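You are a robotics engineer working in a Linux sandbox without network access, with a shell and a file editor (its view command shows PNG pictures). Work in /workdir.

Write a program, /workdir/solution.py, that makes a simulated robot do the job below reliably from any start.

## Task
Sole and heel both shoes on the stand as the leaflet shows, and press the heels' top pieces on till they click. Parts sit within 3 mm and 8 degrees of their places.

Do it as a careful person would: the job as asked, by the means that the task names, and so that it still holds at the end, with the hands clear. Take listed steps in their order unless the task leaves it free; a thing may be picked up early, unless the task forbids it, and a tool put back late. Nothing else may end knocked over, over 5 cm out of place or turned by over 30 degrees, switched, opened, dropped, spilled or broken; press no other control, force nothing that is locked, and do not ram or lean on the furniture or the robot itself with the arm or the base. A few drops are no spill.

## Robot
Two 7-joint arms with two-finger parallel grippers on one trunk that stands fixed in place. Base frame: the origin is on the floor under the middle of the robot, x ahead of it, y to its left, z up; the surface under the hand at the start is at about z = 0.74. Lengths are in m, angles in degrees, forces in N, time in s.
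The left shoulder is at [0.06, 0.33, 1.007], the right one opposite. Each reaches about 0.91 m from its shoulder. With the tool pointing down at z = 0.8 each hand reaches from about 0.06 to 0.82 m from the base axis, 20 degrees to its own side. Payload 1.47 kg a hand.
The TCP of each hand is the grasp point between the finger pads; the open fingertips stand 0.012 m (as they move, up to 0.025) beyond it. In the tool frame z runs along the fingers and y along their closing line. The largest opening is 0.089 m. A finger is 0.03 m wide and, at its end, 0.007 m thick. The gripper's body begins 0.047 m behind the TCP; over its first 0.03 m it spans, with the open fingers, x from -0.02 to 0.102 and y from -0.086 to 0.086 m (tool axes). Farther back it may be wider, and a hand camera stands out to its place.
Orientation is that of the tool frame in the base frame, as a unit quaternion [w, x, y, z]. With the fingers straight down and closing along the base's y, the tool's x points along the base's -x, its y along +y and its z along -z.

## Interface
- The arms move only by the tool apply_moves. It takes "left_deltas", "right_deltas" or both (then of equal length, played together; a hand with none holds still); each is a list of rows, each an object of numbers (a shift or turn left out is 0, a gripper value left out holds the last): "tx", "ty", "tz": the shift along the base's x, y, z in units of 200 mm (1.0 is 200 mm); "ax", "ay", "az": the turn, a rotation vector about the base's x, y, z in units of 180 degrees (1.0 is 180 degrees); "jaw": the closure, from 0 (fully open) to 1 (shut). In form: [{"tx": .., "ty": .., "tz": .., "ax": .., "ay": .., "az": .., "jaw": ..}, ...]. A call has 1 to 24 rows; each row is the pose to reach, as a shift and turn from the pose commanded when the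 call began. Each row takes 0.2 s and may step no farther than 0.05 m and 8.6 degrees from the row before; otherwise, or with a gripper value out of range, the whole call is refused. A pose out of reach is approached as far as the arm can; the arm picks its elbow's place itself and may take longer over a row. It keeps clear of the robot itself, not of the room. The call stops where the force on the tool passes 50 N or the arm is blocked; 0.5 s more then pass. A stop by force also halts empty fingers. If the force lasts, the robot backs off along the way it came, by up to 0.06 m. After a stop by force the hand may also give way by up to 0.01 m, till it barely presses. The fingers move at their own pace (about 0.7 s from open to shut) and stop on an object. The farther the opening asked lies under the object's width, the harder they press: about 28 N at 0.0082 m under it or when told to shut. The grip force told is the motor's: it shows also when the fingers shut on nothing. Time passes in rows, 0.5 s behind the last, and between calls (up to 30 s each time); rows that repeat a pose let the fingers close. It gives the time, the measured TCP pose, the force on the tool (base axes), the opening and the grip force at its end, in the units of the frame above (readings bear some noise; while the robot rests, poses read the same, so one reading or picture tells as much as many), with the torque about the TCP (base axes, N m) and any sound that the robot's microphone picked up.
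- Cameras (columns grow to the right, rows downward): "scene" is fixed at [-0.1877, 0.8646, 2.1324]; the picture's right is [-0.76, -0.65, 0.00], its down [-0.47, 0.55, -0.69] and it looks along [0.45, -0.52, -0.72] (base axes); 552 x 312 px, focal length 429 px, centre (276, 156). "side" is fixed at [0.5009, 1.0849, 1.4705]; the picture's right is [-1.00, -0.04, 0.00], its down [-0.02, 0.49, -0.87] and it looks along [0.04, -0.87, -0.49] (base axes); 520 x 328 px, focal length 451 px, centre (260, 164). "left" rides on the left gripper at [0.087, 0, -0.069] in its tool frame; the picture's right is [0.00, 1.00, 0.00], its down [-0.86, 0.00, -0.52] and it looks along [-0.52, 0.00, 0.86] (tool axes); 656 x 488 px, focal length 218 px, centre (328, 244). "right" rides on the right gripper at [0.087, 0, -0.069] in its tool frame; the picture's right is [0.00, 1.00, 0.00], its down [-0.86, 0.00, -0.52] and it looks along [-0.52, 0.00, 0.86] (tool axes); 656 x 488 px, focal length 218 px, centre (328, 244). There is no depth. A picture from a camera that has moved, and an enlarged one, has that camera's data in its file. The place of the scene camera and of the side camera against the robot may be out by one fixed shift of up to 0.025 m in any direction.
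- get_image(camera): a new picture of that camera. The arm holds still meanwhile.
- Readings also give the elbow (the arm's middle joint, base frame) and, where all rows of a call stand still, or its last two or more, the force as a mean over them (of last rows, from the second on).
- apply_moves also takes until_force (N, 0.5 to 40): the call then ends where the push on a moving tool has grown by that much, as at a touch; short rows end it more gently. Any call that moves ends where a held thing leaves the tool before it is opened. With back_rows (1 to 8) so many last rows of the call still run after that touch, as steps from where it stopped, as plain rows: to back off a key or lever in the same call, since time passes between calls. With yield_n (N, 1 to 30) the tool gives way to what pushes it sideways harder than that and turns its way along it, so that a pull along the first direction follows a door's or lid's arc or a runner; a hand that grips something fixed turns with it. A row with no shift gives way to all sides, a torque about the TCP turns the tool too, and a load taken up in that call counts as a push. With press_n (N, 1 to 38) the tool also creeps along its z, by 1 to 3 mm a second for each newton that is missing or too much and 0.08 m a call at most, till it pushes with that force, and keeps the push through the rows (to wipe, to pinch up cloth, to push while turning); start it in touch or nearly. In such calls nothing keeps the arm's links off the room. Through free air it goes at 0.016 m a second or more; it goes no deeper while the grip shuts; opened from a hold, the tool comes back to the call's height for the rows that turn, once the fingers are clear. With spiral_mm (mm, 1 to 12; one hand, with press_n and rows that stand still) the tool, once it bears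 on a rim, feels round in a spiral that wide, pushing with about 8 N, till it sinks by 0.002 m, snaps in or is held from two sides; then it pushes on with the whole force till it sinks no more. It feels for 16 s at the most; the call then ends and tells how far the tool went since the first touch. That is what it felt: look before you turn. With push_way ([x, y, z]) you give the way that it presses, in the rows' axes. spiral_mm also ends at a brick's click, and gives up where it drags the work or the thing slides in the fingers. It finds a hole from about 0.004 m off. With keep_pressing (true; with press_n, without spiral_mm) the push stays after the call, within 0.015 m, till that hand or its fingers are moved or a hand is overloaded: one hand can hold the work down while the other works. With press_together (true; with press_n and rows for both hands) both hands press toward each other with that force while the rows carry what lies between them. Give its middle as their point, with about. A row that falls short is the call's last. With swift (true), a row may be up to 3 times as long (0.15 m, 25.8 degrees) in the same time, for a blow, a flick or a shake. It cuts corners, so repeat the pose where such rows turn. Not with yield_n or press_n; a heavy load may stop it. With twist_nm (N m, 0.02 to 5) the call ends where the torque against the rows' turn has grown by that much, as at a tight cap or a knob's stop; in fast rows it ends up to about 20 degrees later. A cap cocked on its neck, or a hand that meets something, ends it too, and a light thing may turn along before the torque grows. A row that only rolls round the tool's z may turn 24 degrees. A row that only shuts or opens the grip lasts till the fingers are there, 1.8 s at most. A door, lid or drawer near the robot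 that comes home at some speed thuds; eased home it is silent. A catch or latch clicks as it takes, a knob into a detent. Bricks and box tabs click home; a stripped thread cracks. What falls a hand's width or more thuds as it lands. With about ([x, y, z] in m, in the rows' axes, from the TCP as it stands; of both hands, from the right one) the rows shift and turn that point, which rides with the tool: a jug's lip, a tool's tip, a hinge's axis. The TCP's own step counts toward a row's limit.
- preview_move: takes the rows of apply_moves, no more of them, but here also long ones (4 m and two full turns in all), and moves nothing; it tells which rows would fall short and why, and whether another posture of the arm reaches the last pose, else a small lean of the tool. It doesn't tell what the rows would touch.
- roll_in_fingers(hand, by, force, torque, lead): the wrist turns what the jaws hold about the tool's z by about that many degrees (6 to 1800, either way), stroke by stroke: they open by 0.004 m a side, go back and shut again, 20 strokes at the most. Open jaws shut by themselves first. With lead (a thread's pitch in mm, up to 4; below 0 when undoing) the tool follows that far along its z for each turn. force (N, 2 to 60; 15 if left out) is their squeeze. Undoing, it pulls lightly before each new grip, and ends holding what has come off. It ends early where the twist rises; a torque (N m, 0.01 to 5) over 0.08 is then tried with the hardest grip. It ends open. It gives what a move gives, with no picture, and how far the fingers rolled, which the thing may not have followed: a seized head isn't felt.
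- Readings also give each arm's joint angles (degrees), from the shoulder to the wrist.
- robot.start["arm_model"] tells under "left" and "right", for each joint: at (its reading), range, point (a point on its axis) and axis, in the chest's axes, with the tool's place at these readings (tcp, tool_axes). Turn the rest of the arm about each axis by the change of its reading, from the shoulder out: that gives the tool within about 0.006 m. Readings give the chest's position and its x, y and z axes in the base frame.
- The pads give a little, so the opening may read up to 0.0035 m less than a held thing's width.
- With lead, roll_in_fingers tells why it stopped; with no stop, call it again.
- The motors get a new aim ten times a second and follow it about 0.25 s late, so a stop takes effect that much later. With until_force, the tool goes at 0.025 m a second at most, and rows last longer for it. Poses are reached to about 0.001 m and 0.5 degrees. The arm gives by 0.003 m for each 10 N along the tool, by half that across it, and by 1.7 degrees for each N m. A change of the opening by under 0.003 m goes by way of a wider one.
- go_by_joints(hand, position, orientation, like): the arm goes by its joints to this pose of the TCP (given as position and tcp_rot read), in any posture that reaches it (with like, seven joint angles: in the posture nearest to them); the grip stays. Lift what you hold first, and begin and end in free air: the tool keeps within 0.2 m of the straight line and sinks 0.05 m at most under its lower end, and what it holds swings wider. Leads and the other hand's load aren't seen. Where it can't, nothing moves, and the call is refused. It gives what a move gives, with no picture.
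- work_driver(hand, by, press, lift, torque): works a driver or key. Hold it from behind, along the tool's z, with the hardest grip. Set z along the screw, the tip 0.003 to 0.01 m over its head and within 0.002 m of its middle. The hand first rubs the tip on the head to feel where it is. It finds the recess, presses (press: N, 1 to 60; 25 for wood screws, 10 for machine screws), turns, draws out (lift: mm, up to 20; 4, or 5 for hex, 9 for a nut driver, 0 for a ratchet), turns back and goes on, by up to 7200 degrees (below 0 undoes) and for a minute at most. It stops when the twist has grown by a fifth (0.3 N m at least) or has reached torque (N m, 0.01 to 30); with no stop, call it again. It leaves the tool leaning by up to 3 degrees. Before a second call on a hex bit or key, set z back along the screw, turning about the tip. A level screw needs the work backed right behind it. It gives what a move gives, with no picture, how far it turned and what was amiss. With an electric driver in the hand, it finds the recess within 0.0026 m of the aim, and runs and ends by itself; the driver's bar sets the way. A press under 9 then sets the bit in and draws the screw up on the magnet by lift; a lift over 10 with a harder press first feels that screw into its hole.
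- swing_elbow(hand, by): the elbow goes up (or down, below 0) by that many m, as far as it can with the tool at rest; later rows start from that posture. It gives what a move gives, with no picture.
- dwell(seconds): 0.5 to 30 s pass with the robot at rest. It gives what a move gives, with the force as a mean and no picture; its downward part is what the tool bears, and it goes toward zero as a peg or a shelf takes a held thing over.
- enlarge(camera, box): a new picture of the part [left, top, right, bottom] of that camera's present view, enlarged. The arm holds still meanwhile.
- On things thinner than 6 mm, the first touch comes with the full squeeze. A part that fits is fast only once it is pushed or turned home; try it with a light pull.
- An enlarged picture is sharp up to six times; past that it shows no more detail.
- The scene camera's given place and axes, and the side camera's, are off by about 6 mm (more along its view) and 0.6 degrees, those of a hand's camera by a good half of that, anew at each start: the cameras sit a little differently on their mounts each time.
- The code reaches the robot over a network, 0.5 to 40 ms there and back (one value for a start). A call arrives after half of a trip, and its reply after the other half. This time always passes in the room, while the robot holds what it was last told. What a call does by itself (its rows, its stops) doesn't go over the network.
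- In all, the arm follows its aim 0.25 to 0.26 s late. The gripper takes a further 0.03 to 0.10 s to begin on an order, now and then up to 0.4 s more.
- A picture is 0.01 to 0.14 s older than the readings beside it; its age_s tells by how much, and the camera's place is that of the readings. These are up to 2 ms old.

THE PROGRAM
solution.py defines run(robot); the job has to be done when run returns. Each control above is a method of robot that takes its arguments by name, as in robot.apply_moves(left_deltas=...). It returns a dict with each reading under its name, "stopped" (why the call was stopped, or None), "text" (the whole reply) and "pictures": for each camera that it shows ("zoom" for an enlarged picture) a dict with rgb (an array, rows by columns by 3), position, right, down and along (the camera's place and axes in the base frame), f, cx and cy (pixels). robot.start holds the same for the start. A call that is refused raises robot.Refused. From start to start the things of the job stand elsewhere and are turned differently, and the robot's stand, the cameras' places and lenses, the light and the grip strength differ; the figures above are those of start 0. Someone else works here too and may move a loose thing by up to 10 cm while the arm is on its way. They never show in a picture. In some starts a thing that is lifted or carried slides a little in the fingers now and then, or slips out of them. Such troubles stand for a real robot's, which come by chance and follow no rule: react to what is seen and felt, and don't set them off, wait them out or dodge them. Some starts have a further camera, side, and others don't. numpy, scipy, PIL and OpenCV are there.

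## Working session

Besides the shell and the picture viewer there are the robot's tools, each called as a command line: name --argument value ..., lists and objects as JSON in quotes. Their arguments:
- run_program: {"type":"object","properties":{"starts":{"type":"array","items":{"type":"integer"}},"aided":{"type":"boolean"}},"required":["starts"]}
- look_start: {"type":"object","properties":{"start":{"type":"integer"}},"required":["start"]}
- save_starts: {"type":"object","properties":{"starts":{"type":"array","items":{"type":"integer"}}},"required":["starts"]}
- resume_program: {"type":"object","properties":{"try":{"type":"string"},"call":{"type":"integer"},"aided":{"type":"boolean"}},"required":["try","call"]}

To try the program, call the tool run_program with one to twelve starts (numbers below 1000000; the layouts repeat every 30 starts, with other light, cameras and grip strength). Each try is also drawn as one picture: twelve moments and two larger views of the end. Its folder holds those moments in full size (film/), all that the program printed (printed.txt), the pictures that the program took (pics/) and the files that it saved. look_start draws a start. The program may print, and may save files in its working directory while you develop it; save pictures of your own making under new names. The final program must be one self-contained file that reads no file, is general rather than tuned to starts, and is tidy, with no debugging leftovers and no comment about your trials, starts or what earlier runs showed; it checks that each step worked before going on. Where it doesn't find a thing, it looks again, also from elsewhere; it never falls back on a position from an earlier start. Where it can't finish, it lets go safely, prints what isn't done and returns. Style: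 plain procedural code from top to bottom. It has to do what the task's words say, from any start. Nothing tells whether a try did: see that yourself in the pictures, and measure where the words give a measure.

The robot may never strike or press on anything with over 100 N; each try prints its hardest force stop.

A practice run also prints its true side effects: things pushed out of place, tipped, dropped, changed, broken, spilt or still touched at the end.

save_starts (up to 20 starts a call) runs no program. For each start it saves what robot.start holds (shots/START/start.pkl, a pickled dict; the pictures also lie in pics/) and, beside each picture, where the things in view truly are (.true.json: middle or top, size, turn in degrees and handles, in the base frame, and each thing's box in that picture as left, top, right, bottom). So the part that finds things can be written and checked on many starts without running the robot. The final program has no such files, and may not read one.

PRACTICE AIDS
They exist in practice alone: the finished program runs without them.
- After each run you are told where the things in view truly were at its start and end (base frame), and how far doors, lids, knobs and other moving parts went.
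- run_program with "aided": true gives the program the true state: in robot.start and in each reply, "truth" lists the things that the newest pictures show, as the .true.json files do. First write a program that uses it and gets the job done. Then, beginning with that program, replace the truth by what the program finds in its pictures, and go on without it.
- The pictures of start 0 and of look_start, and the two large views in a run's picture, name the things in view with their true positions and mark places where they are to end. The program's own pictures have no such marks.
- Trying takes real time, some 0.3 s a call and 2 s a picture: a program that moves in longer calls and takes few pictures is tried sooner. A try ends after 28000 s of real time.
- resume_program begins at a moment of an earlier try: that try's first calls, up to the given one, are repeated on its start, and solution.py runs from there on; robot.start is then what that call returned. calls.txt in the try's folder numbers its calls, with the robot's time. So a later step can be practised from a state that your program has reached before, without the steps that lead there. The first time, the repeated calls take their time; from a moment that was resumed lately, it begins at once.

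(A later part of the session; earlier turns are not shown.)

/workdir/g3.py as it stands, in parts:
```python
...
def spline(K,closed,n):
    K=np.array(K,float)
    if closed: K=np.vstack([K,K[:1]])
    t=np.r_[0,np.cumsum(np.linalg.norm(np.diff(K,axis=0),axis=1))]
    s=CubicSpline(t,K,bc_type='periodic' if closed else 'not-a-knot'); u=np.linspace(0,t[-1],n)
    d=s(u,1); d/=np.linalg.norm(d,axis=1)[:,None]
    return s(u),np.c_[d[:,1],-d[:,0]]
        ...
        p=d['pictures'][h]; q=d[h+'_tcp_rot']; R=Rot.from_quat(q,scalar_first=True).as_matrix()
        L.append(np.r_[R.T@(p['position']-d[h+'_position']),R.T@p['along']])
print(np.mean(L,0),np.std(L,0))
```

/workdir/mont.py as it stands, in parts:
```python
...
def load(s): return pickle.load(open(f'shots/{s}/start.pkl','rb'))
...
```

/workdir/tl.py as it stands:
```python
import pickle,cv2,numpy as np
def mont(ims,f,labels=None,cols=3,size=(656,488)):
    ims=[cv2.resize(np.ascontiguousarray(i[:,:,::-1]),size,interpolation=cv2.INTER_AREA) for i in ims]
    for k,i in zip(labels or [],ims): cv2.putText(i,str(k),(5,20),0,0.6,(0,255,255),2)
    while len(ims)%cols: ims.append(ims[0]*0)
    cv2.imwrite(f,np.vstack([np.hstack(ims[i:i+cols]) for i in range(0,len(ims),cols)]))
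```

View /workdir/v/m1.png

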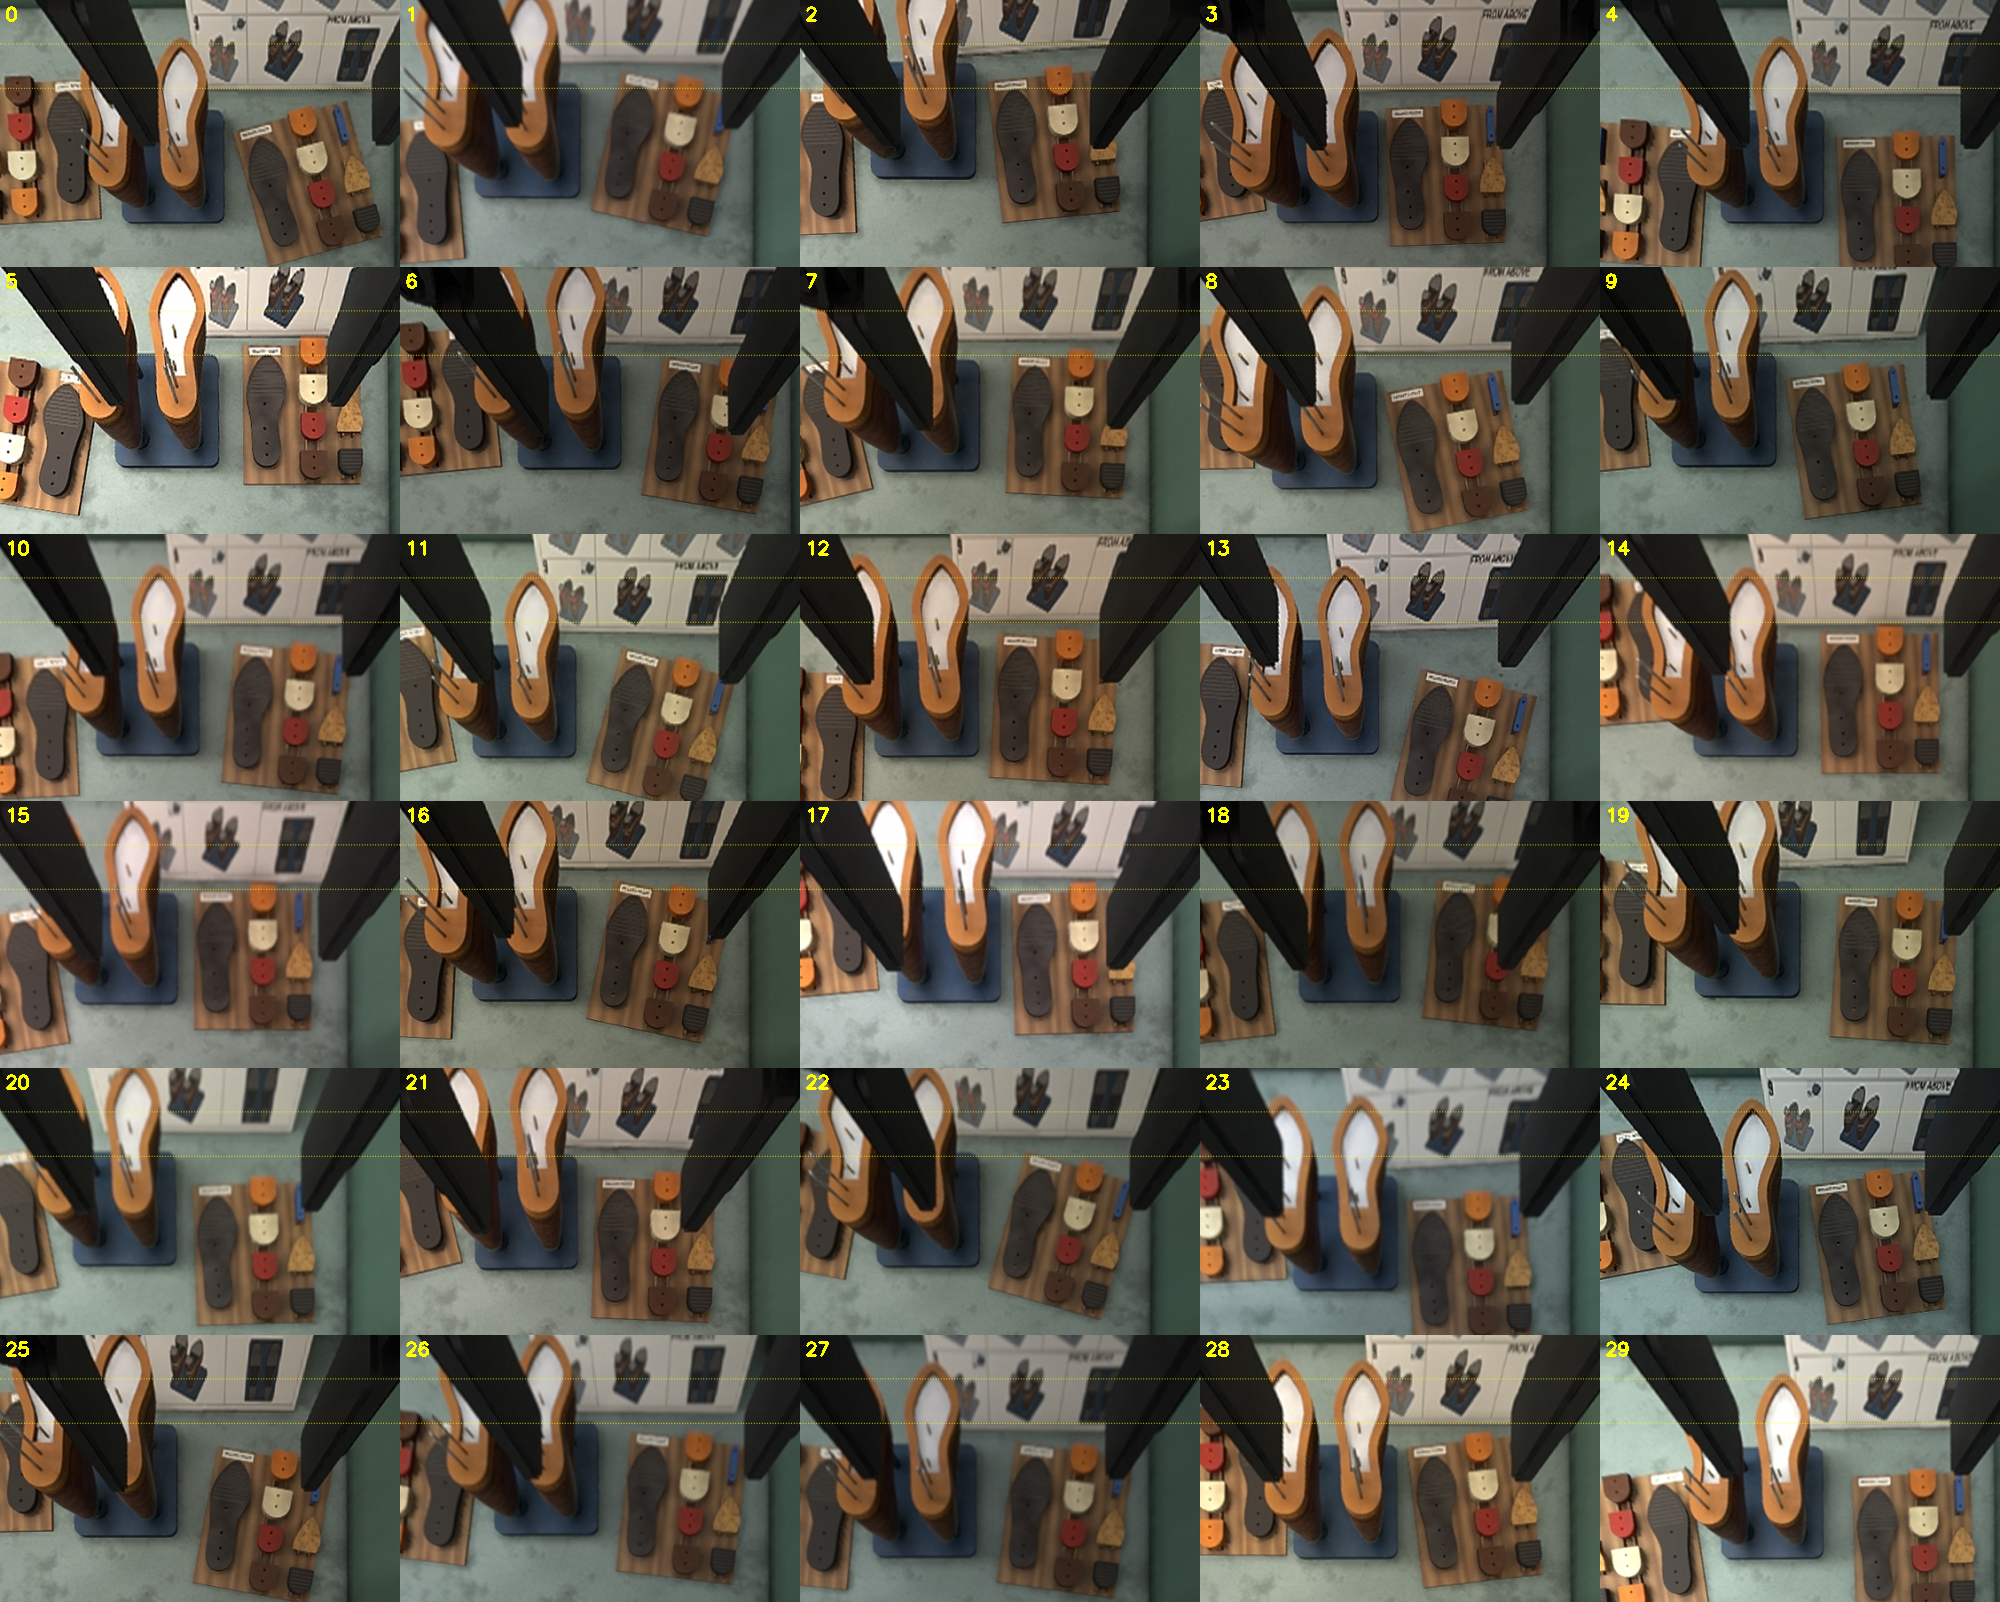

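```bash
cd /workdir; mkdir -p src; cat > src/a_vision.py <<'E'
"""Sole and heel two shoes: shank, cork filler, outsole, four heel lifts and a top piece on each.

Each hand works on the shoe and the tray of its own side. Things are found by fitting their
outlines to the hand camera's pictures. Poses are 4 x 4 matrices; lengths are in m, angles in
degrees. A thing's frame lies in its top face, with x toward the toe and z up.
"""
import cv2
import numpy as np
from scipy.interpolate import CubicSpline
from scipy.spatial import cKDTree
from scipy.spatial.transform import Rotation

MM = 0.001
HANDS = ("left", "right")
STEPS = ("shank", "cork filler", "outsole", "cream lift", "brown lift", "orange lift", "red lift",
         "top piece")

# The right shoe in mm, from the middle between its heel pins; the left one is its mirror image.
SOLE = [(-36.8, 0.0), (-34.6, -11.4), (-25.2, -23.1), (-13.0, -28.9), (1.0, -30.9), (21.0, -29.5),
        (43.0, -26.4), (63.0, -24.7), (81.0, -27.8), (98.9, -34.1), (117.0, -40.7), (135.0, -44.3),
        (151.0, -42.6), (169.3, -36.7), (187.9, -26.6), (200.7, -15.9), (205.9, -7.9), (207.0, -1.2),
        (204.3, 6.3), (195.5, 15.9), (179.6, 26.9), (161.2, 35.9), (143.0, 41.6), (125.0, 43.7),
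        (106.9, 41.7), (84.9, 37.7), (60.9, 33.9), (35.0, 32.2), (9.0, 31.6), (-11.0, 29.2),
        (-25.2, 23.1), (-34.3, 12.0)]
PINS = [(-12.0, 0.0), (12.0, 0.0)]
PEGS = [(45.0, 4.0), (99.0, 4.0)]
HOLE_RADIUS = 3.1
PIN_HEIGHT = 0.050
RECESS_DEPTH = 0.006
SHOE_HEIGHT = 0.131
TABLE_Z = 0.74

# Colours of the top faces as log(red / green), log(blue / green), and their usual brightness.
COLOURS = {"shoe": (0.45, -0.58, 0.0), "shank": (-0.27, 0.36, -0.3), "cork filler": (0.32, -0.66, 0.1),
           "outsole": (0.10, -0.03, -0.7), "cream lift": (0.09, -0.28, 0.5),
           "brown lift": (0.38, -0.20, -0.6), "orange lift": (0.58, -0.85, 0.1),
           "red lift": (0.90, -0.08, -0.4), "top piece": (0.03, -0.02, -0.8)}


# ---------------------------------------------------------------- poses

def pose(position=(0, 0, 0), yaw=0.0, pitch=0.0, roll=0.0):
    matrix = np.eye(4)
    matrix[:3, :3] = Rotation.from_euler("ZYX", [yaw, pitch, roll], degrees=True).as_matrix()
    matrix[:3, 3] = position
    return matrix


def nudged(matrix, change):
    """The pose shifted by change[:3] and turned by change[3:] (radians), both in its own axes."""
    step = np.eye(4)
    step[:3, :3] = Rotation.from_rotvec(change[3:]).as_matrix()
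    step[:3, 3] = change[:3]
    return matrix @ step


def difference(first, second):
    """The change that nudged() needs to get from the first pose to the second."""
    step = np.linalg.inv(first) @ second
    return np.r_[step[:3, 3], Rotation.from_matrix(step[:3, :3]).as_rotvec()]


def shifted(matrix, x=0.0, y=0.0, z=0.0):
    return pose((x, y, z)) @ matrix


def carry(matrix, points):
    return points @ matrix[:3, :3].T + matrix[:3, 3]


def yaw_of(matrix):
    return np.degrees(np.arctan2(matrix[1, 0], matrix[0, 0]))


def slope_of(matrix):
    return np.degrees(np.arccos(np.clip(matrix[2, 2], -1, 1)))


# ---------------------------------------------------------------- shapes

def arc(x, y, radius, start, end):
    angles = np.radians(np.linspace(start, end, 60))
    return np.c_[x + radius * np.cos(angles), y + radius * np.sin(angles)]


def walk(polygon, step):
    """Evenly spaced points round an anticlockwise polygon, with outward normals; corners left out."""
    ring = np.vstack([polygon, polygon[:1]])
    length = np.r_[0, np.cumsum(np.linalg.norm(np.diff(ring, axis=0), axis=1))]
    places = np.linspace(0, length[-1], int(length[-1] / step), endpoint=False)
    before, points, after = (np.c_[tuple(np.interp((places + d) % length[-1], length, c) for c in ring.T)]
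                             for d in (-0.8, 0, 0.8))
    chord = after - before
    span = np.linalg.norm(chord, axis=1)
    smooth = span > 1.58
    return points[smooth], (np.c_[chord[:, 1], -chord[:, 0]] / span[:, None])[smooth]


def sole_outline(inset=0.0, rear=-np.inf):
    """The sole's outline, drawn in by inset and cut off square at x = rear."""
    knots = np.array(SOLE + SOLE[:1])
    length = np.r_[0, np.cumsum(np.linalg.norm(np.diff(knots, axis=0), axis=1))]
    rim = CubicSpline(length, knots, bc_type="periodic")(np.arange(0, length[-1], 0.2))
    points, normals = walk(rim, 0.2)
    points = points - inset * normals
    return points[(cKDTree(rim).query(points)[0] > inset - 0.02) & (points[:, 0] >= rear)]


def heel_outline(layer):
    radius, rear = 30.0 - 1.25 * layer, -35.4 + 1.75 * layer
    return np.vstack([[(27.0, -radius), (27.0, radius)], arc(rear + radius, 0, radius, 90, 270)])


def shank_outline():
    return np.vstack([arc(104.5, 5, 6.5, 0, 90), arc(39.5, 5, 6.5, 90, 180),
                      arc(39.5, 3, 6.5, 180, 270), arc(104.5, 3, 6.5, 270, 360)])


def make_shape(name, hand, outline, openings, grip, top, thickness):
    """A flat thing. Its frame lies at the grip point, which is seated at the height top (all mm)."""
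    def local(points, origin=grip):
        return np.c_[(points - origin) * (1, -1 if hand == "left" else 1), np.zeros(len(points))]

    def within(polygon, points):
        ring = polygon.astype(np.float32)
        return np.array([cv2.pointPolygonTest(ring, (float(x), float(y)), True) for x, y in points])

    step = 3.0 if np.ptp(outline[:, 0]) > 100 else 1.5
    loops = [walk(outline, step)]
    for opening in openings:
        points, normals = walk(opening, min(step, np.ptp(opening[:, 0]) / 4))
        loops.append((points, -normals))
    grid = np.mgrid[-40:210:step * 2, -45:45:step * 1.5].reshape(2, -1).T
    grid = grid[within(outline, grid) > 2.5]
    for opening in openings:
        grid = grid[within(opening, grid) < -2.5]
    rim = local(loops[0][0]) * MM
    return {"name": name, "rim": rim, "thickness": thickness * MM,
            "points": local(np.vstack([loop[0] for loop in loops])) * MM,
            "normals": local(np.vstack([loop[1] for loop in loops]), 0),
            "face": local(grid) * MM,
            "seat": pose((local(np.array([grip]), 0)[0] + (0, 0, top)) * MM)}


def make_shapes(hand):
    def holes(centres):
        return [arc(x, y, HOLE_RADIUS, 0, 354) for x, y in centres]

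    table = [("shoe", sole_outline(), [sole_outline(14.65, 30.2)], (0, 0), 0, 10),
             ("shank", shank_outline(), holes(PEGS), (72, 4), 0, 6),
             ("cork filler", sole_outline(15.85, 114.2), [], (134, 0), 0, 6),
             ("outsole", sole_outline(), holes(PINS + PEGS), (58, 4.4), 8, 8),
             ("top piece", heel_outline(4), [], (2, 0), 53, 9)]
    table += [(name, heel_outline(layer), holes(PINS), (2, 0), 17 + 9 * layer, 9)
              for layer, name in enumerate(STEPS[3:7])]
    return {row[0]: make_shape(row[0], hand, *row[1:]) for row in table}


# ---------------------------------------------------------------- pictures

def fingertip_reach(opening):
    """How far the fingertips stand beyond the TCP; they swing forward as they close."""
    return np.sqrt(0.055 ** 2 - (opening / 2 - 0.009) ** 2) - 0.030


def make_view(picture, tool, opening):
    camera = np.eye(4)
    axes = np.column_stack([picture["right"], picture["down"], picture["along"]])
    camera[:3, :3] = Rotation.from_matrix(axes).as_matrix()
    camera[:3, 3] = picture["position"]
    return {"image": cv2.GaussianBlur(np.asarray(picture["rgb"], np.float32), (0, 0), 0.8),
            "camera": camera, "f": picture["f"], "centre": np.array([picture["cx"], picture["cy"]]) - 0.5,
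            "tool": tool, "opening": opening}


def project(view, mount, points):
    """Pixels and depths of points, for a camera that sits off its given place by mount."""
    seen = carry(np.linalg.inv(nudged(view["camera"], mount)), points)
    depth = np.maximum(seen[..., 2], 1e-3)
    return view["centre"] + view["f"] * seen[..., :2] / depth[..., None], depth


def in_sight(view, mount, points):
    """Which points are in the picture and not hidden by the hand's own fingers or body."""
    pixels, _ = project(view, mount, points)
    clear = ((pixels > 4) & (pixels < np.array(view["image"].shape[1::-1]) - 5)).all(-1)
    to_tool = np.linalg.inv(view["tool"])
    eye = (to_tool @ nudged(view["camera"], mount))[:3, 3]
    rays = carry(to_tool, points) - eye + 1e-12
    half, tip = view["opening"] / 2, fingertip_reach(view["opening"])
    boxes = [((-0.04, -0.09, -0.10), (0.04, 0.09, -0.050))]
    for side in (1, -1):
        boxes += [((-0.016, side * (half - MM), tip - 0.045), (0.016, side * (half + 0.011), tip + MM)),
                  ((-0.016, side * (half - MM), -0.06), (0.016, side * (half + 0.035), tip - 0.035))]
    for corner, opposite in boxes:
        first, second = (corner - eye) / rays, (opposite - eye) / rays
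        enter, leave = np.minimum(first, second).max(-1), np.maximum(first, second).min(-1)
        clear &= (enter > leave) | (enter > 1) | (leave < 0)
    return clear


def sample(image, pixels):
    pixels = np.atleast_3d(pixels.T).T.astype(np.float32)
    return cv2.remap(image, pixels[..., 0], pixels[..., 1], cv2.INTER_LINEAR, borderMode=cv2.BORDER_REPLICATE)


def tint(rgb):
    """log(red / green), log(blue / green) and log(brightness)."""
    logs = np.log(rgb + 8.0)
    return np.stack([logs[..., 0] - logs[..., 1], logs[..., 2] - logs[..., 1],
                     np.log(rgb.mean(-1) + 8.0) - np.log(110.0)], -1)


def face_tint(view, mount, shape, placed):
    points = carry(placed, shape["face"])
    points = points[in_sight(view, mount, points)]
    if len(points) < 5:
        return None
    return np.median(tint(sample(view["image"], project(view, mount, points)[0])).reshape(-1, 3), axis=0)


def colour_misfit(tints, name):
    """About 1 at the limit of what light and camera can make of this thing's colour."""
    return np.linalg.norm((tints - COLOURS[name]) / (0.22, 0.28, 0.9), axis=-1)


# ---------------------------------------------------------------- fitting outlines

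def find_edges(view, mount, shape, placed, reach):
    """Looks across the outline, as far as reach, for the edge of the thing's top face.

    Gives the outline's points that are in sight, the edge's pixel and normal at each of them,
    the metres per pixel there, and a weight that is 0 where no edge was seen.
    """
    inside = face_tint(view, mount, shape, placed)
    shown = in_sight(view, mount, carry(placed, shape["points"]))
    if inside is None or shown.sum() < 10:
        return None
    points, normals = shape["points"][shown], shape["normals"][shown]
    pixels, depth = project(view, mount, carry(placed, points))
    ahead, outward = (project(view, mount, carry(placed, points + 1e-4 * way))[0] - pixels
                      for way in (np.cross((0, 0, 1), normals), normals))
    ahead /= np.linalg.norm(ahead, axis=1)[:, None] + 1e-12
    across = np.c_[ahead[:, 1], -ahead[:, 0]]
    across *= np.sign((across * outward).sum(1))[:, None]
    scale = depth / view["f"]
    span = np.maximum(reach / scale, 2.0)
    step = max(0.5, np.median(span) / 25)
    inset = int(np.ceil(max(2.5, 1.5 * view["f"] / 218, 2 * step) / step))
    count = int(np.median(span) * 1.2 / step) + inset + 2
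    offsets = np.arange(-count, count + 1) * step
    lines = pixels[:, None] + offsets[None, :, None] * across[:, None]
    image = view["image"] if step < 1 else cv2.GaussianBlur(view["image"], (0, 0), 0.7 * step)
    profile = sum(sample(image, lines + d * ahead[:, None]) for d in (-1.5, 0, 1.5)) / 3
    change = np.linalg.norm(np.gradient(profile, axis=1), axis=2)
    behind, beyond = np.roll(profile, inset, axis=1), np.roll(profile, -inset, axis=1)
    contrast = np.linalg.norm(np.log((behind + 15) / (beyond + 15)), axis=2)
    alike = np.exp(-0.5 * (((tint(behind) - inside) / (0.14, 0.18, 0.35)) ** 2).sum(2))
    steepest = cv2.dilate(change, np.ones((1, 2 * inset + 1)))
    merit = np.minimum(contrast / 0.3, 1) * (change / (steepest + 1e-6)) ** 2 * alike
    merit *= (change >= np.roll(change, 1, axis=1)) & (change > np.roll(change, -1, axis=1))
    merit[:, :inset] = merit[:, -inset:] = 0
    merit *= np.abs(offsets) < 1.2 * span[:, None]
    best = (merit * np.exp(-(offsets / span[:, None]) ** 2)).argmax(1).clip(1, 2 * count - 1)
    rows = np.arange(len(best))
    low, peak, high = (change[rows, best + d] for d in (-1, 0, 1))
    fine = np.clip(0.5 * (high - low) / np.maximum(2 * peak - low - high, 1e-6), -0.5, 0.5)
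    weight = np.where(merit[rows, best] > 0.15, merit[rows, best], 0)
    return points, pixels + (offsets[best] + fine * step)[:, None] * across, across, scale, weight


def misses(view, mount, placed, edges):
    points, found, across, scale, _ = edges
    return ((project(view, mount, carry(placed, points))[0] - found) * across).sum(1) * scale


def fit(views, mount, shape, placed, reaches, leeway=(20, 20, 20, 10, 10, 30), calibrate=False):
    """Moves the pose, and with calibrate the camera's mount too, till the outline meets the edges.

    leeway is how far the first pose may be off (mm, degrees). Gives the pose, the mount and, for
    each view, the share of the outline in sight that lies on an edge.
    """
    first = placed
    units = np.tile(np.repeat([MM, np.radians(1)], 3), 2)
    sigma = np.r_[leeway, 4, 4, 4, 0.5, 0.5, 0.5] * units
    free = 12 if calibrate else 6
    for reach in reaches:
        seen = [(view, find_edges(view, mount, shape, placed, reach * MM)) for view in views]
        seen = [(view, edges) for view, edges in seen if edges is not None]
        if not seen:
            break
        weight = np.concatenate([edges[4] for _, edges in seen])
        noise = max(0.15, reach / 4) * MM

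        def errors(change):
            return np.concatenate([misses(view, mount + change[6:], nudged(placed, change[:6]), edges)
                                   for view, edges in seen])

        start = errors(np.zeros(12))
        slopes = np.column_stack([(errors(1e-5 * unit) - start) / 1e-5 for unit in np.eye(12)[:free]])
        drift, change = np.r_[difference(first, placed), mount][:free], np.zeros(12)
        for _ in range(6):
            trust = weight / (1 + ((start + slopes @ change[:free]) / noise) ** 2) / (4 * noise) ** 2
            change[:free] = -np.linalg.solve((slopes.T * trust) @ slopes + np.diag(sigma[:free] ** -2),
                                             (slopes.T * trust) @ start + drift / sigma[:free] ** 2)
        placed, mount = nudged(placed, change[:6]), mount + change[6:]
    return placed, mount, [agreement(view, mount, shape, placed) for view in views]


def agreement(view, mount, shape, placed):
    edges = find_edges(view, mount, shape, placed, MM)
    if edges is None or len(edges[0]) < 0.35 * len(shape["points"]):
        return 0.0
    near = np.abs(misses(view, mount, placed, edges)) < np.maximum(0.4 * MM, 0.7 * edges[3])
    return float(np.mean(near & (edges[4] > 0)))


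def candidates(view, mount, shape, height, centre, radius):
    """The likeliest level poses of the thing at this height, from its colour and outline."""
    cell = max(1.5 * MM, radius / 170)
    extent = np.abs(shape["rim"]).max() * 1.1
    ticks = np.arange(-radius - extent, radius + extent, cell)
    ground = np.dstack(np.meshgrid(centre[0] + ticks, centre[1] + ticks) + (np.full((len(ticks),) * 2, height),))
    clear = in_sight(view, mount, ground)
    pixels, depth = project(view, mount, ground)
    blur = max(0.4 * cell * view["f"] / np.median(depth[clear]), 0.3) if clear.any() else 1
    plan = sample(cv2.GaussianBlur(view["image"], (0, 0), blur), pixels)
    match = np.exp(-colour_misfit(tint(plan), shape["name"]) ** 4).astype(np.float32) * clear
    logs = cv2.GaussianBlur(np.log(plan + 15), (0, 0), 0.8)
    along_y, along_x = np.gradient(logs, axis=(0, 1))
    edge = [np.linalg.norm(along_x * np.cos(a) + along_y * np.sin(a), axis=2) for a in np.arange(12) * np.pi / 12]
    strongest = np.max(edge, axis=0)
    edge = np.array([cv2.dilate(np.minimum(e / 0.15, 1) * (e / (strongest + 1e-6)) ** 6 * clear, np.ones((2, 2)))
                     for e in edge])
    middle = shape["face"].mean(0) if shape["name"] == "shoe" else np.zeros(3)
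    probe = 13 if shape["name"] == "shoe" else 5
    allowed = (cv2.blur(match, (probe, probe)) > 0.4) & (np.abs(ticks) < radius) & (np.abs(ticks) < radius)[:, None]
    rows, columns = np.nonzero(allowed[::2, ::2])
    if not len(rows):
        return []
    spots = (rows * len(ticks) + columns) * 2
    every = max(1, len(shape["rim"]) // 60)
    rim, normals = shape["rim"][::every], shape["normals"][:len(shape["rim"]):every]
    face = shape["face"][::max(1, len(shape["face"]) // 30)]
    yaws = np.arange(-180, 180, 3 if extent > 0.1 else 6)
    scores = []
    for yaw in yaws:
        turn = pose(yaw=yaw)
        ways = carry(turn, normals)
        layer = np.round(np.arctan2(ways[:, 1], ways[:, 0]) / np.pi * 12).astype(int) % 12
        on_rim, on_face = (np.round(carry(turn, p)[:, :2] / cell).astype(int) @ (1, len(ticks)) for p in (rim, face))
        scores.append(edge.ravel()[spots[:, None] + on_rim + layer * match.size].mean(1)
                      * match.ravel()[spots[:, None] + on_face].mean(1))
    scores, places, found = np.array(scores), ground.reshape(-1, 3)[spots], []
    while len(found) < 4 and scores.max() > 0.2:
        turn, spot = np.unravel_index(scores.argmax(), scores.shape)
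        found.append((pose(places[spot], yaws[turn]), scores.max()))
        similar = np.abs((yaws - yaws[turn] + 180) % 360 - 180) < 30
        scores[np.ix_(similar, np.linalg.norm(places - places[spot], axis=1) < 0.015)] = 0
    return found
E
cat > t1.py <<'E'
import sys,time,json; sys.path.insert(0,'src')
from a_vision import *
from tl import *
NOM=np.eye(4); a=np.radians(31.16); NOM[:3,:3]=np.array([[0,1,0],[-np.cos(a),0,-np.sin(a)],[-np.sin(a),0,np.cos(a)]]).T; NOM[:3,3]=[0.0866,0,-0.0693]
def V(p,w=0.089):
    v=make_view(p,None,w); v['tool']=v['camera']@np.linalg.inv(NOM); return v
def draw(v,mount,shape,T):
    im=np.clip(v['image']*1.3,0,255).astype(np.uint8).copy()
    e=find_edges(v,mount,shape,T,MM)
    if e is None: return im
    m=misses(v,mount,T,e); uv=project(v,mount,carry(T,e[0]))[0]
    for p,a,w,s in zip(uv,m,e[4],e[3]): cv2.circle(im,(int(p[0]*16),int(p[1]*16)),20,(0,255,0) if w>0 and abs(a)<max(0.4e-3,.7*s) else (255,0,0) if w>0 else (0,0,255),-1,cv2.LINE_AA,4)
    return im
def pp(T): 
    e=Rotation.from_matrix(T[:3,:3]).as_euler('ZYX',degrees=True); return '%.1f %.1f %.1f | %.2f %.2f %.2f'%(*(T[:3,3]*1000),*e)
SH={h:make_shapes(h) for h in HANDS}
if __name__=='__main__':
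    P=pickle.load(open('runs/007_start6/pics.pkl','rb')); S=SH['right']; z=np.zeros(6)
    t=time.time(); C=candidates(V(P['s0']),z,S['shoe'],0.871,(0.6,-0.1),0.25); print([(pp(c),round(s,2)) for c,s in C],time.time()-t)
    vs=[V(P[k]) for k in('s0z','s1z','s2z','s3z')]
    t=time.time(); T,m,q=fit(vs,z,S['shoe'],C[0][0],(8,8,5,3,2,1,1,0.7),calibrate=True); print(pp(T),m[:3]*1000,np.degrees(m[3:]),q,time.time()-t)
    ims=[draw(v,m,S['shoe'],T) for v in vs[:3]]
    for n,k in zip(STEPS,['shank0','cork0','o0','cream0','brown0','orange0','red0','top0']):
        t=time.time(); v=V(P['t1']); C=candidates(v,m,S[n],0.762,(0.6,-0.4),0.25); print(n,[(pp(c)[:14],round(s,2)) for c,s in C],round(time.time()-t,2))
        for kk in ('t1','t0z','t1z',k+'z','top1','cork1','red1'):
            v=V(P[kk]); T,_,q=fit([v],m,S[n],C[0][0],(4,3,2,1,1,0.7)); print('    ',kk,pp(T),np.round(q,2),np.round(face_tint(v,m,S[n],T),2) if q[0] else '')
            if kk=='red1' and n in('brown lift','top piece','cork filler','red lift','outsole','shank'): ims.append(draw(v,m,S[n],T))
    mont(ims,'v/m1.png')
E
python3 t1.py
```

```text
[('593.3 -145.7 871.0 | 0.00 0.00 0.00', np.float64(0.94)), ('593.3 -31.7 871.0 | 3.00 0.00 0.00', np.float64(0.45)), ('578.3 -148.7 871.0 | 3.00 0.00 0.00', np.float64(0.43)), ('608.3 -142.7 871.0 | -3.00 0.00 0.00', np.float64(0.43))] 1.9274041652679443
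589.5 -144.7 871.4 | -0.01 0.08 -0.87 [-0.47172045  3.28713877 -0.33834388] [-0.06831908 -0.16516764  0.18619401] [0.9147286821705426, 0.8317152103559871, 0.8896551724137931, 0.9577464788732394] 0.5262281894683838
shank [('706.1 -515.9 7', np.float64(0.99)), ('706.1 -515.9 7', np.float64(0.97)), ('721.1 -518.9 7', np.float64(0.66)), ('721.1 -518.9 7', np.float64(0.65))] 0.48
     t1 705.7 -516.5 765.7 | -10.36 4.82 -1.52 [0.95] [-0.26  0.33 -0.45]
     t0z 706.9 -517.3 761.2 | -9.98 0.49 -1.12 [0.99] [-0.29  0.34 -0.41]
     t1z 706.2 -516.8 764.4 | -9.76 0.60 0.15 [0.93] [-0.25  0.32 -0.37]
     shank0z 707.2 -517.3 760.4 | -9.85 -0.01 0.17 [1.] [-0.21  0.29 -0.37]
     top1 706.1 -515.9 762.0 | -12.00 0.00 0.00 [0.] 
     cork1 707.7 -517.4 760.8 | -9.78 2.06 -0.31 [0.91] [-0.22  0.3  -0.43]
     red1 707.3 -518.1 758.6 | -9.93 0.41 -2.12 [0.99] [-0.3   0.35 -0.57]
cork filler [('578.8 -493.2 7', np.float64(0.8)), ('602.8 -493.2 7', np.float64(0.43)), ('593.8 -508.2 7', np.float64(0.37)), ('593.8 -502.2 7', np.float64(0.35))] 0.49
     t1 578.5 -495.0 761.0 | -9.54 -1.35 -0.28 [0.99] [ 0.31 -0.52 -0.23]
     t0z 578.8 -495.2 760.8 | -9.58 -0.06 -0.18 [0.99] [ 0.31 -0.52 -0.15]
     t1z 578.6 -495.1 760.9 | -9.53 -0.37 -0.38 [1.] [ 0.31 -0.52 -0.18]
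     cork0z 578.8 -495.1 760.3 | -9.60 -1.03 -0.78 [0.99] [ 0.31 -0.52 -0.27]
     top1 579.0 -495.2 760.5 | -9.66 0.16 -2.49 [0.98] [ 0.32 -0.52 -0.17]
     cork1 579.0 -495.3 760.4 | -9.56 0.63 0.20 [0.99] [ 0.32 -0.52 -0.25]
     red1 579.2 -494.9 761.0 | -9.52 0.13 -0.19 [1.] [ 0.31 -0.52 -0.4 ]
outsole [('657.1 -327.9 7', np.float64(0.33)), ('603.1 -327.9 7', np.float64(0.32)), ('588.1 -318.9 7', np.float64(0.3)), ('747.1 -327.9 7', np.float64(0.29))] 2.22
     t1 657.4 -327.2 758.6 | 170.93 -1.21 -1.26 [0.25] [ 0.1  -0.08 -0.79]
     t0z 656.5 -328.4 761.9 | 170.39 0.89 -1.47 [0.1] [ 0.1  -0.08 -0.77]
     t1z 657.1 -329.4 762.9 | 171.10 -0.06 2.19 [0.16] [ 0.1  -0.08 -0.75]
     o0z 657.8 -329.4 759.6 | 169.61 -1.01 -0.12 [0.16] [ 0.11 -0.09 -0.82]
     top1 656.6 -325.3 757.9 | 171.22 -0.22 -1.46 [0.17] [ 0.1  -0.07 -0.81]
     cork1 657.1 -329.8 763.0 | 169.40 0.89 1.17 [0.22] [ 0.1  -0.07 -0.83]
     red1 657.4 -329.3 762.6 | 171.01 -0.37 2.97 [0.22] [ 0.1  -0.07 -0.85]
cream lift [('668.9 -427.1 7', np.float64(0.98)), ('662.9 -433.1 7', np.float64(0.78)), ('662.9 -424.1 7', np.float64(0.75)), ('662.9 -430.1 7', np.float64(0.61))] 0.52
     t1 667.3 -428.6 764.1 | -9.84 0.30 -0.55 [0.95] [ 0.11 -0.26  0.24]
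     t0z 667.6 -428.5 763.1 | -9.77 -0.94 -0.05 [1.] [ 0.11 -0.26  0.27]
     t1z 667.4 -428.4 763.2 | -9.95 -0.44 -0.81 [1.] [ 0.11 -0.26  0.3 ]
     cream0z 667.8 -428.2 763.0 | -9.86 0.42 -0.44 [1.] [ 0.11 -0.27  0.21]
     top1 667.5 -428.9 764.4 | -9.45 -0.46 -1.06 [0.] 
     cork1 667.8 -428.3 763.1 | -9.51 0.21 -0.39 [0.99] [ 0.11 -0.26  0.23]
     red1 668.0 -428.0 763.3 | -9.83 0.28 -2.50 [0.94] [ 0.11 -0.27  0.17]
brown lift [('505.8 -398.2 7', np.float64(0.93)), ('502.8 -404.2 7', np.float64(0.71)), ('502.8 -395.2 7', np.float64(0.66)), ('502.8 -404.2 7', np.float64(0.52))] 0.65
     t1 505.4 -400.0 762.3 | -9.68 0.47 -0.35 [0.91] [ 0.34 -0.23 -0.77]
     t0z 505.7 -400.5 762.5 | -9.68 0.25 -0.50 [0.95] [ 0.34 -0.24 -0.74]
     t1z 505.5 -400.1 762.6 | -9.75 0.32 -0.31 [0.98] [ 0.34 -0.24 -0.73]
     brown0z 506.3 -400.3 762.9 | -9.86 0.26 0.05 [1.] [ 0.34 -0.24 -0.88]
     top1 505.9 -400.2 762.4 | -9.60 0.31 0.12 [0.95] [ 0.33 -0.22 -0.72]
     cork1 509.1 -401.7 765.5 | -9.84 -0.57 -0.35 [0.97] [ 0.33 -0.22 -0.79]
     red1 505.4 -400.1 762.6 | -9.72 0.08 -0.28 [0.99] [ 0.35 -0.25 -0.84]
orange lift [('747.7 -441.3 7', np.float64(0.74)), ('744.7 -444.3 7', np.float64(0.57)), ('744.7 -438.3 7', np.float64(0.53)), ('741.7 -441.3 7', np.float64(0.45))] 0.49
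     t1 748.0 -442.6 763.3 | -9.60 0.60 0.28 [0.93] [ 0.56 -0.7  -0.23]
     t0z 747.9 -442.3 764.7 | -9.75 0.79 0.63 [0.99] [ 0.56 -0.71 -0.21]
     t1z 748.3 -442.4 762.6 | -9.80 0.44 0.22 [1.] [ 0.56 -0.7  -0.17]
     orange0z 748.6 -442.2 763.0 | -9.85 0.16 -0.19 [1.] [ 0.55 -0.67 -0.25]
     top1 747.7 -441.3 762.0 | -12.00 0.00 0.00 [0.] 
     cork1 748.9 -441.6 761.5 | -9.82 0.34 0.70 [0.98] [ 0.56 -0.67 -0.24]
     red1 748.6 -442.4 763.9 | -11.63 0.43 0.08 [0.] 
red lift [('587.6 -412.4 7', np.float64(0.79)), ('584.6 -412.4 7', np.float64(0.52)), ('584.6 -415.4 7', np.float64(0.52)), ('581.6 -412.4 7', np.float64(0.47))] 0.39
     t1 586.0 -413.7 760.3 | -9.50 0.27 1.34 [0.98] [ 0.82 -0.15 -0.55]
     t0z 586.6 -414.4 761.8 | -9.77 -0.03 0.28 [1.] [ 0.83 -0.15 -0.5 ]
     t1z 586.4 -414.0 761.7 | -9.76 0.31 -0.05 [0.99] [ 0.81 -0.15 -0.5 ]
     red0z 587.0 -414.4 762.6 | -9.88 0.26 0.24 [1.] [ 0.82 -0.16 -0.61]
     top1 587.0 -414.1 762.1 | -9.71 0.27 -0.15 [1.] [ 0.81 -0.13 -0.48]
     cork1 586.6 -413.9 762.3 | -9.72 0.61 -0.30 [0.97] [ 0.82 -0.14 -0.56]
     red1 586.9 -414.1 762.5 | -9.70 0.56 -0.75 [0.99] [ 0.84 -0.16 -0.65]
top piece [('541.6 -305.4 7', np.float64(0.53)), ('541.6 -302.4 7', np.float64(0.51)), ('724.6 -332.4 7', np.float64(0.5)), ('544.6 -302.4 7', np.float64(0.49))] 0.92
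     t1 541.1 -310.6 767.6 | -102.10 1.60 1.31 [0.42] [ 0.1  -0.07 -0.75]
     t0z 543.6 -311.6 772.0 | -101.70 0.13 2.17 [0.34] [ 0.1  -0.07 -0.71]
     t1z 543.3 -310.3 767.6 | -102.08 3.99 0.11 [0.24] [ 0.1  -0.07 -0.73]
     top0z 541.6 -305.4 762.0 | -96.00 0.00 0.00 [0.] 
     top1 542.7 -317.7 771.9 | -104.59 0.09 2.91 [0.41] [ 0.1  -0.06 -0.7 ]
     cork1 547.7 -316.9 770.6 | -104.21 0.24 2.11 [0.54] [ 0.1  -0.06 -0.76]
     red1 548.9 -310.2 767.6 | -107.76 3.60 5.13 [0.32] [ 0.1  -0.07 -0.85]
```

```bash
cd /workdir; cat > t2.py <<'E'
from t1 import *
P=pickle.load(open('runs/007_start6/pics.pkl','rb')); S=SH['right']; z=np.zeros(6)
c=np.load('c6.npy')[:6]
T0=pose((0.5894,-0.1449,0.871))
for keys in (('s0z','s1z','s2z','s3z'),('s0z','s1z','s2z','s3z','s4z','s5z','s6z','s7z'),('s0','s1','s2','s3','s4','s5','s6','s7')):
  vs=[V(P[k]) for k in keys]
  for lee in ((20,20,20,10,10,30),(20,20,20,.05,.05,30)):
    T,m,q=fit(vs,z,S['shoe'],T0,(8,8,5,3,2,1,1,0.7),leeway=lee,calibrate=True); print(pp(T),np.round(m[:3]*1000,2),np.round(np.degrees(m[3:]),2),np.round(q,2))
vs=[V(P[k]) for k in ('s0z','s1z','s2z','s3z')]
T,m,q=fit(vs,c,S['shoe'],T0,(2,1,1,0.7)); print(pp(T))
ims=[]
for v in vs:
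    im=np.clip(v['image']*1.3,0,255).astype(np.uint8).copy()
    e=find_edges(v,c,S['shoe'],T0,MM); m=misses(v,c,T0,e)
    for p,n,a,w in zip(e[1],e[2],m,e[4]):
        if w>0: cv2.line(im,tuple((p*16).astype(int)),tuple(((p-n*a*1000*30)*16).astype(int)),(0,255,0),1,cv2.LINE_AA,4)
    ims.append(im)
ims+=[P['t1']['rgb'],P['t0']['rgb']]
mont(ims,'v/m1.png')
E
python3 t2.py
```

```text
589.5 -144.7 871.4 | -0.01 0.08 -0.86 [-0.47  3.29 -0.33] [-0.07 -0.17  0.18] [0.92 0.83 0.9  0.96]
589.4 -144.9 871.7 | 0.07 0.00 -0.01 [ 0.1   3.63 -0.7 ] [-0.01 -0.29  0.08] [0.89 0.83 0.94 0.94]
589.5 -144.9 871.7 | 0.11 0.07 -0.49 [ 0.37  3.72 -0.72] [ 0.01 -0.33  0.04] [0.95 0.79 0.85 0.96 0.   0.   0.   0.92]
589.5 -145.0 871.7 | 0.09 0.00 -0.01 [ 0.63  3.96 -0.82] [ 0.06 -0.4   0.05] [0.93 0.83 0.91 0.94 0.   0.   0.   0.9 ]
589.5 -145.0 871.5 | 0.05 0.02 0.18 [ 0.5   3.54 -0.75] [-0.01 -0.36  0.09] [0.85 0.75 0.95 0.83 0.88 0.77 0.96 0.83]
589.5 -144.9 871.5 | 0.06 0.01 0.01 [ 0.39  3.48 -0.74] [-0.02 -0.33  0.1 ] [0.85 0.75 0.95 0.83 0.88 0.77 0.96 0.83]
589.5 -144.8 871.2 | 0.03 0.01 -0.68
```

View /workdir/v/m1.png

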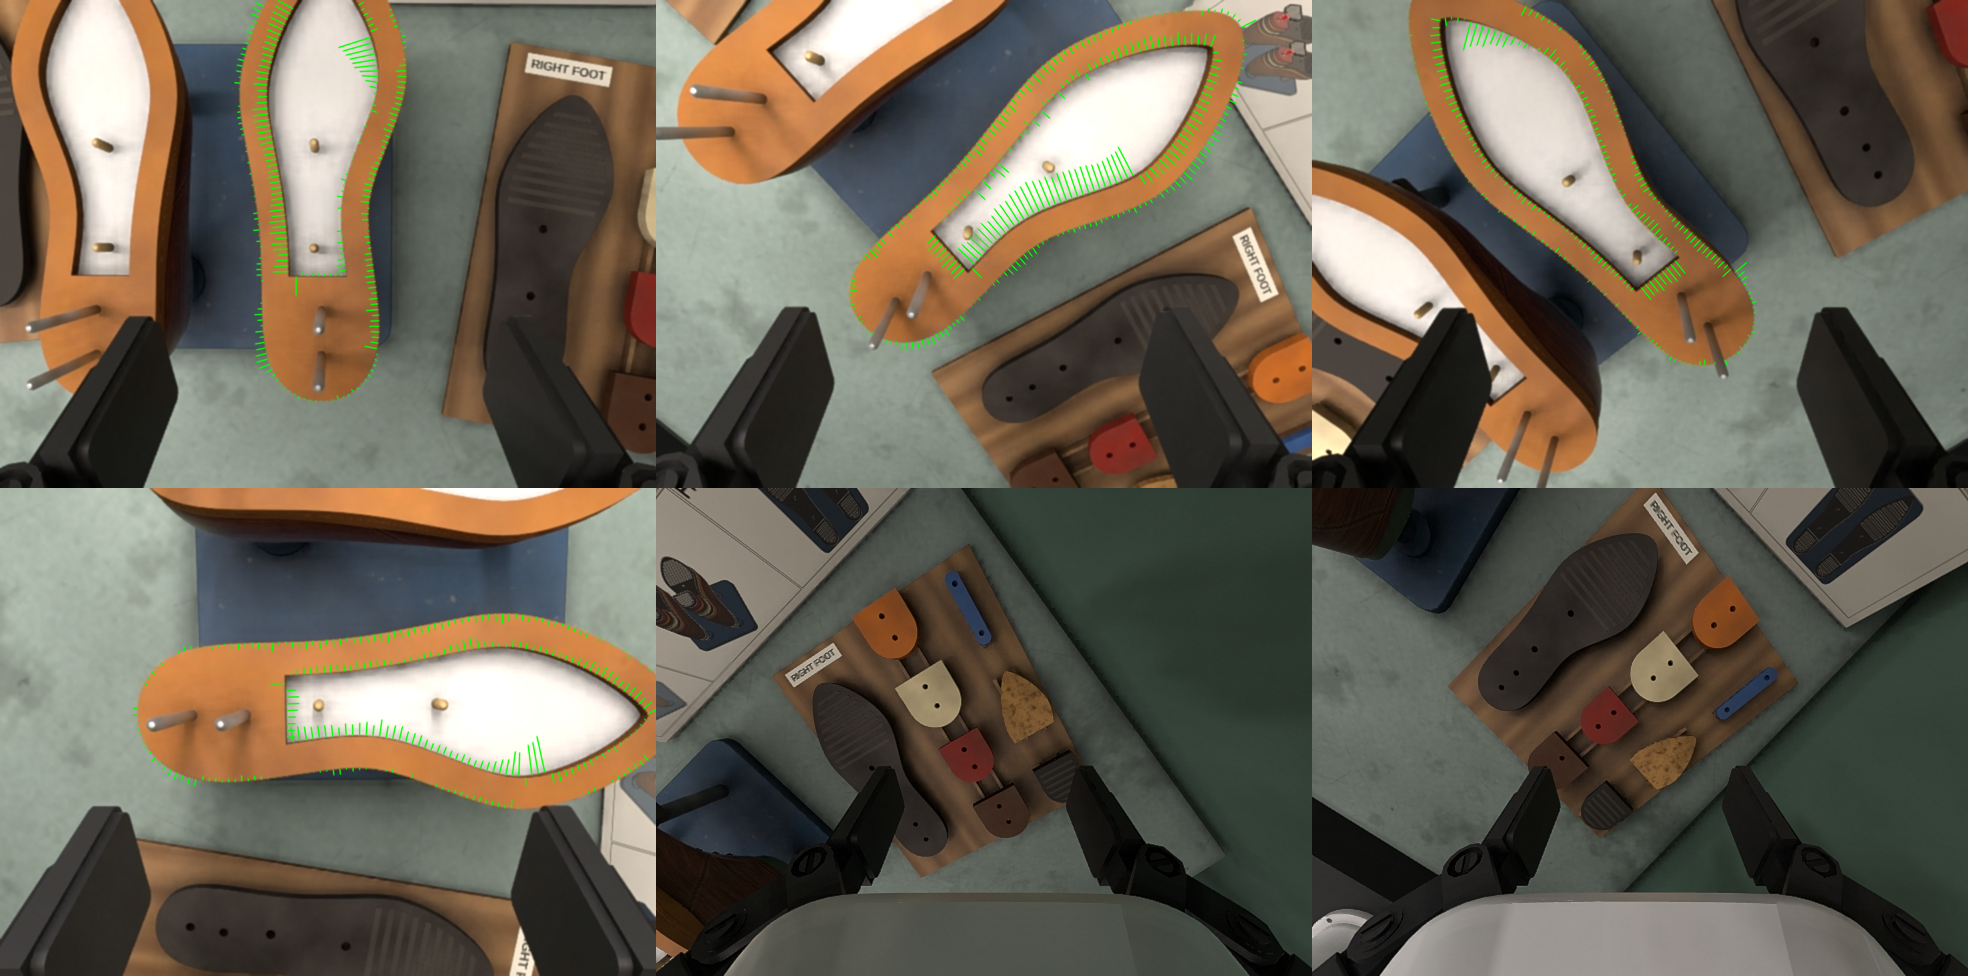

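```bash
cd /workdir; python3 - <<'E'
s=open('src/a_vision.py').read()
s=s.replace('''    weight = np.where(merit[rows, best] > 0.15, merit[rows, best], 0)
''','''    weight = np.where(merit[rows, best] > 0.15, merit[rows, best], 0)
    # A side wall seen as a thin strip blurs into the edge.
    foot = project(view, mount, carry(placed, points - (0, 0, shape["thickness"])))[0]
    wall = ((foot - pixels) * across).sum(1)
    weight *= np.where(wall < 0.2, 1, np.where(wall < 2 * inset * step, 0.05, 0.5))
''')
s=s.replace('(0, 0), 0, 10),','(0, 0), 0, 6),')
open('src/a_vision.py','w').write(s)
E
python3 t2.py
```

```text
589.5 -144.9 871.4 | 0.06 0.13 -0.26 [-0.04  3.16 -0.36] [-0.1  -0.25  0.08] [0.87 0.81 0.92 0.88]
589.4 -145.0 871.4 | 0.09 0.00 -0.00 [ 0.02  3.69 -0.49] [ 0.01 -0.26  0.05] [0.83 0.81 0.94 0.88]
589.5 -145.0 871.4 | 0.04 0.08 0.12 [ 0.54  3.61 -0.47] [-0.01 -0.37  0.08] [0.88 0.78 0.94 0.86 0.   0.   0.   0.78]
589.4 -145.0 871.4 | 0.04 0.01 0.00 [ 0.43  3.91 -0.55] [ 0.06 -0.34  0.09] [0.88 0.79 0.93 0.89 0.   0.   0.   0.78]
589.5 -145.0 871.3 | 0.05 0.03 0.39 [ 0.51  3.66 -0.55] [ 0.02 -0.36  0.07] [0.83 0.76 0.96 0.84 0.88 0.78 0.95 0.82]
589.5 -145.0 871.3 | 0.07 0.00 0.01 [ 0.32  3.5  -0.52] [-0.01 -0.32  0.08] [0.83 0.76 0.96 0.84 0.88 0.78 0.95 0.82]
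589.4 -144.9 871.1 | -0.00 0.01 -0.08
```

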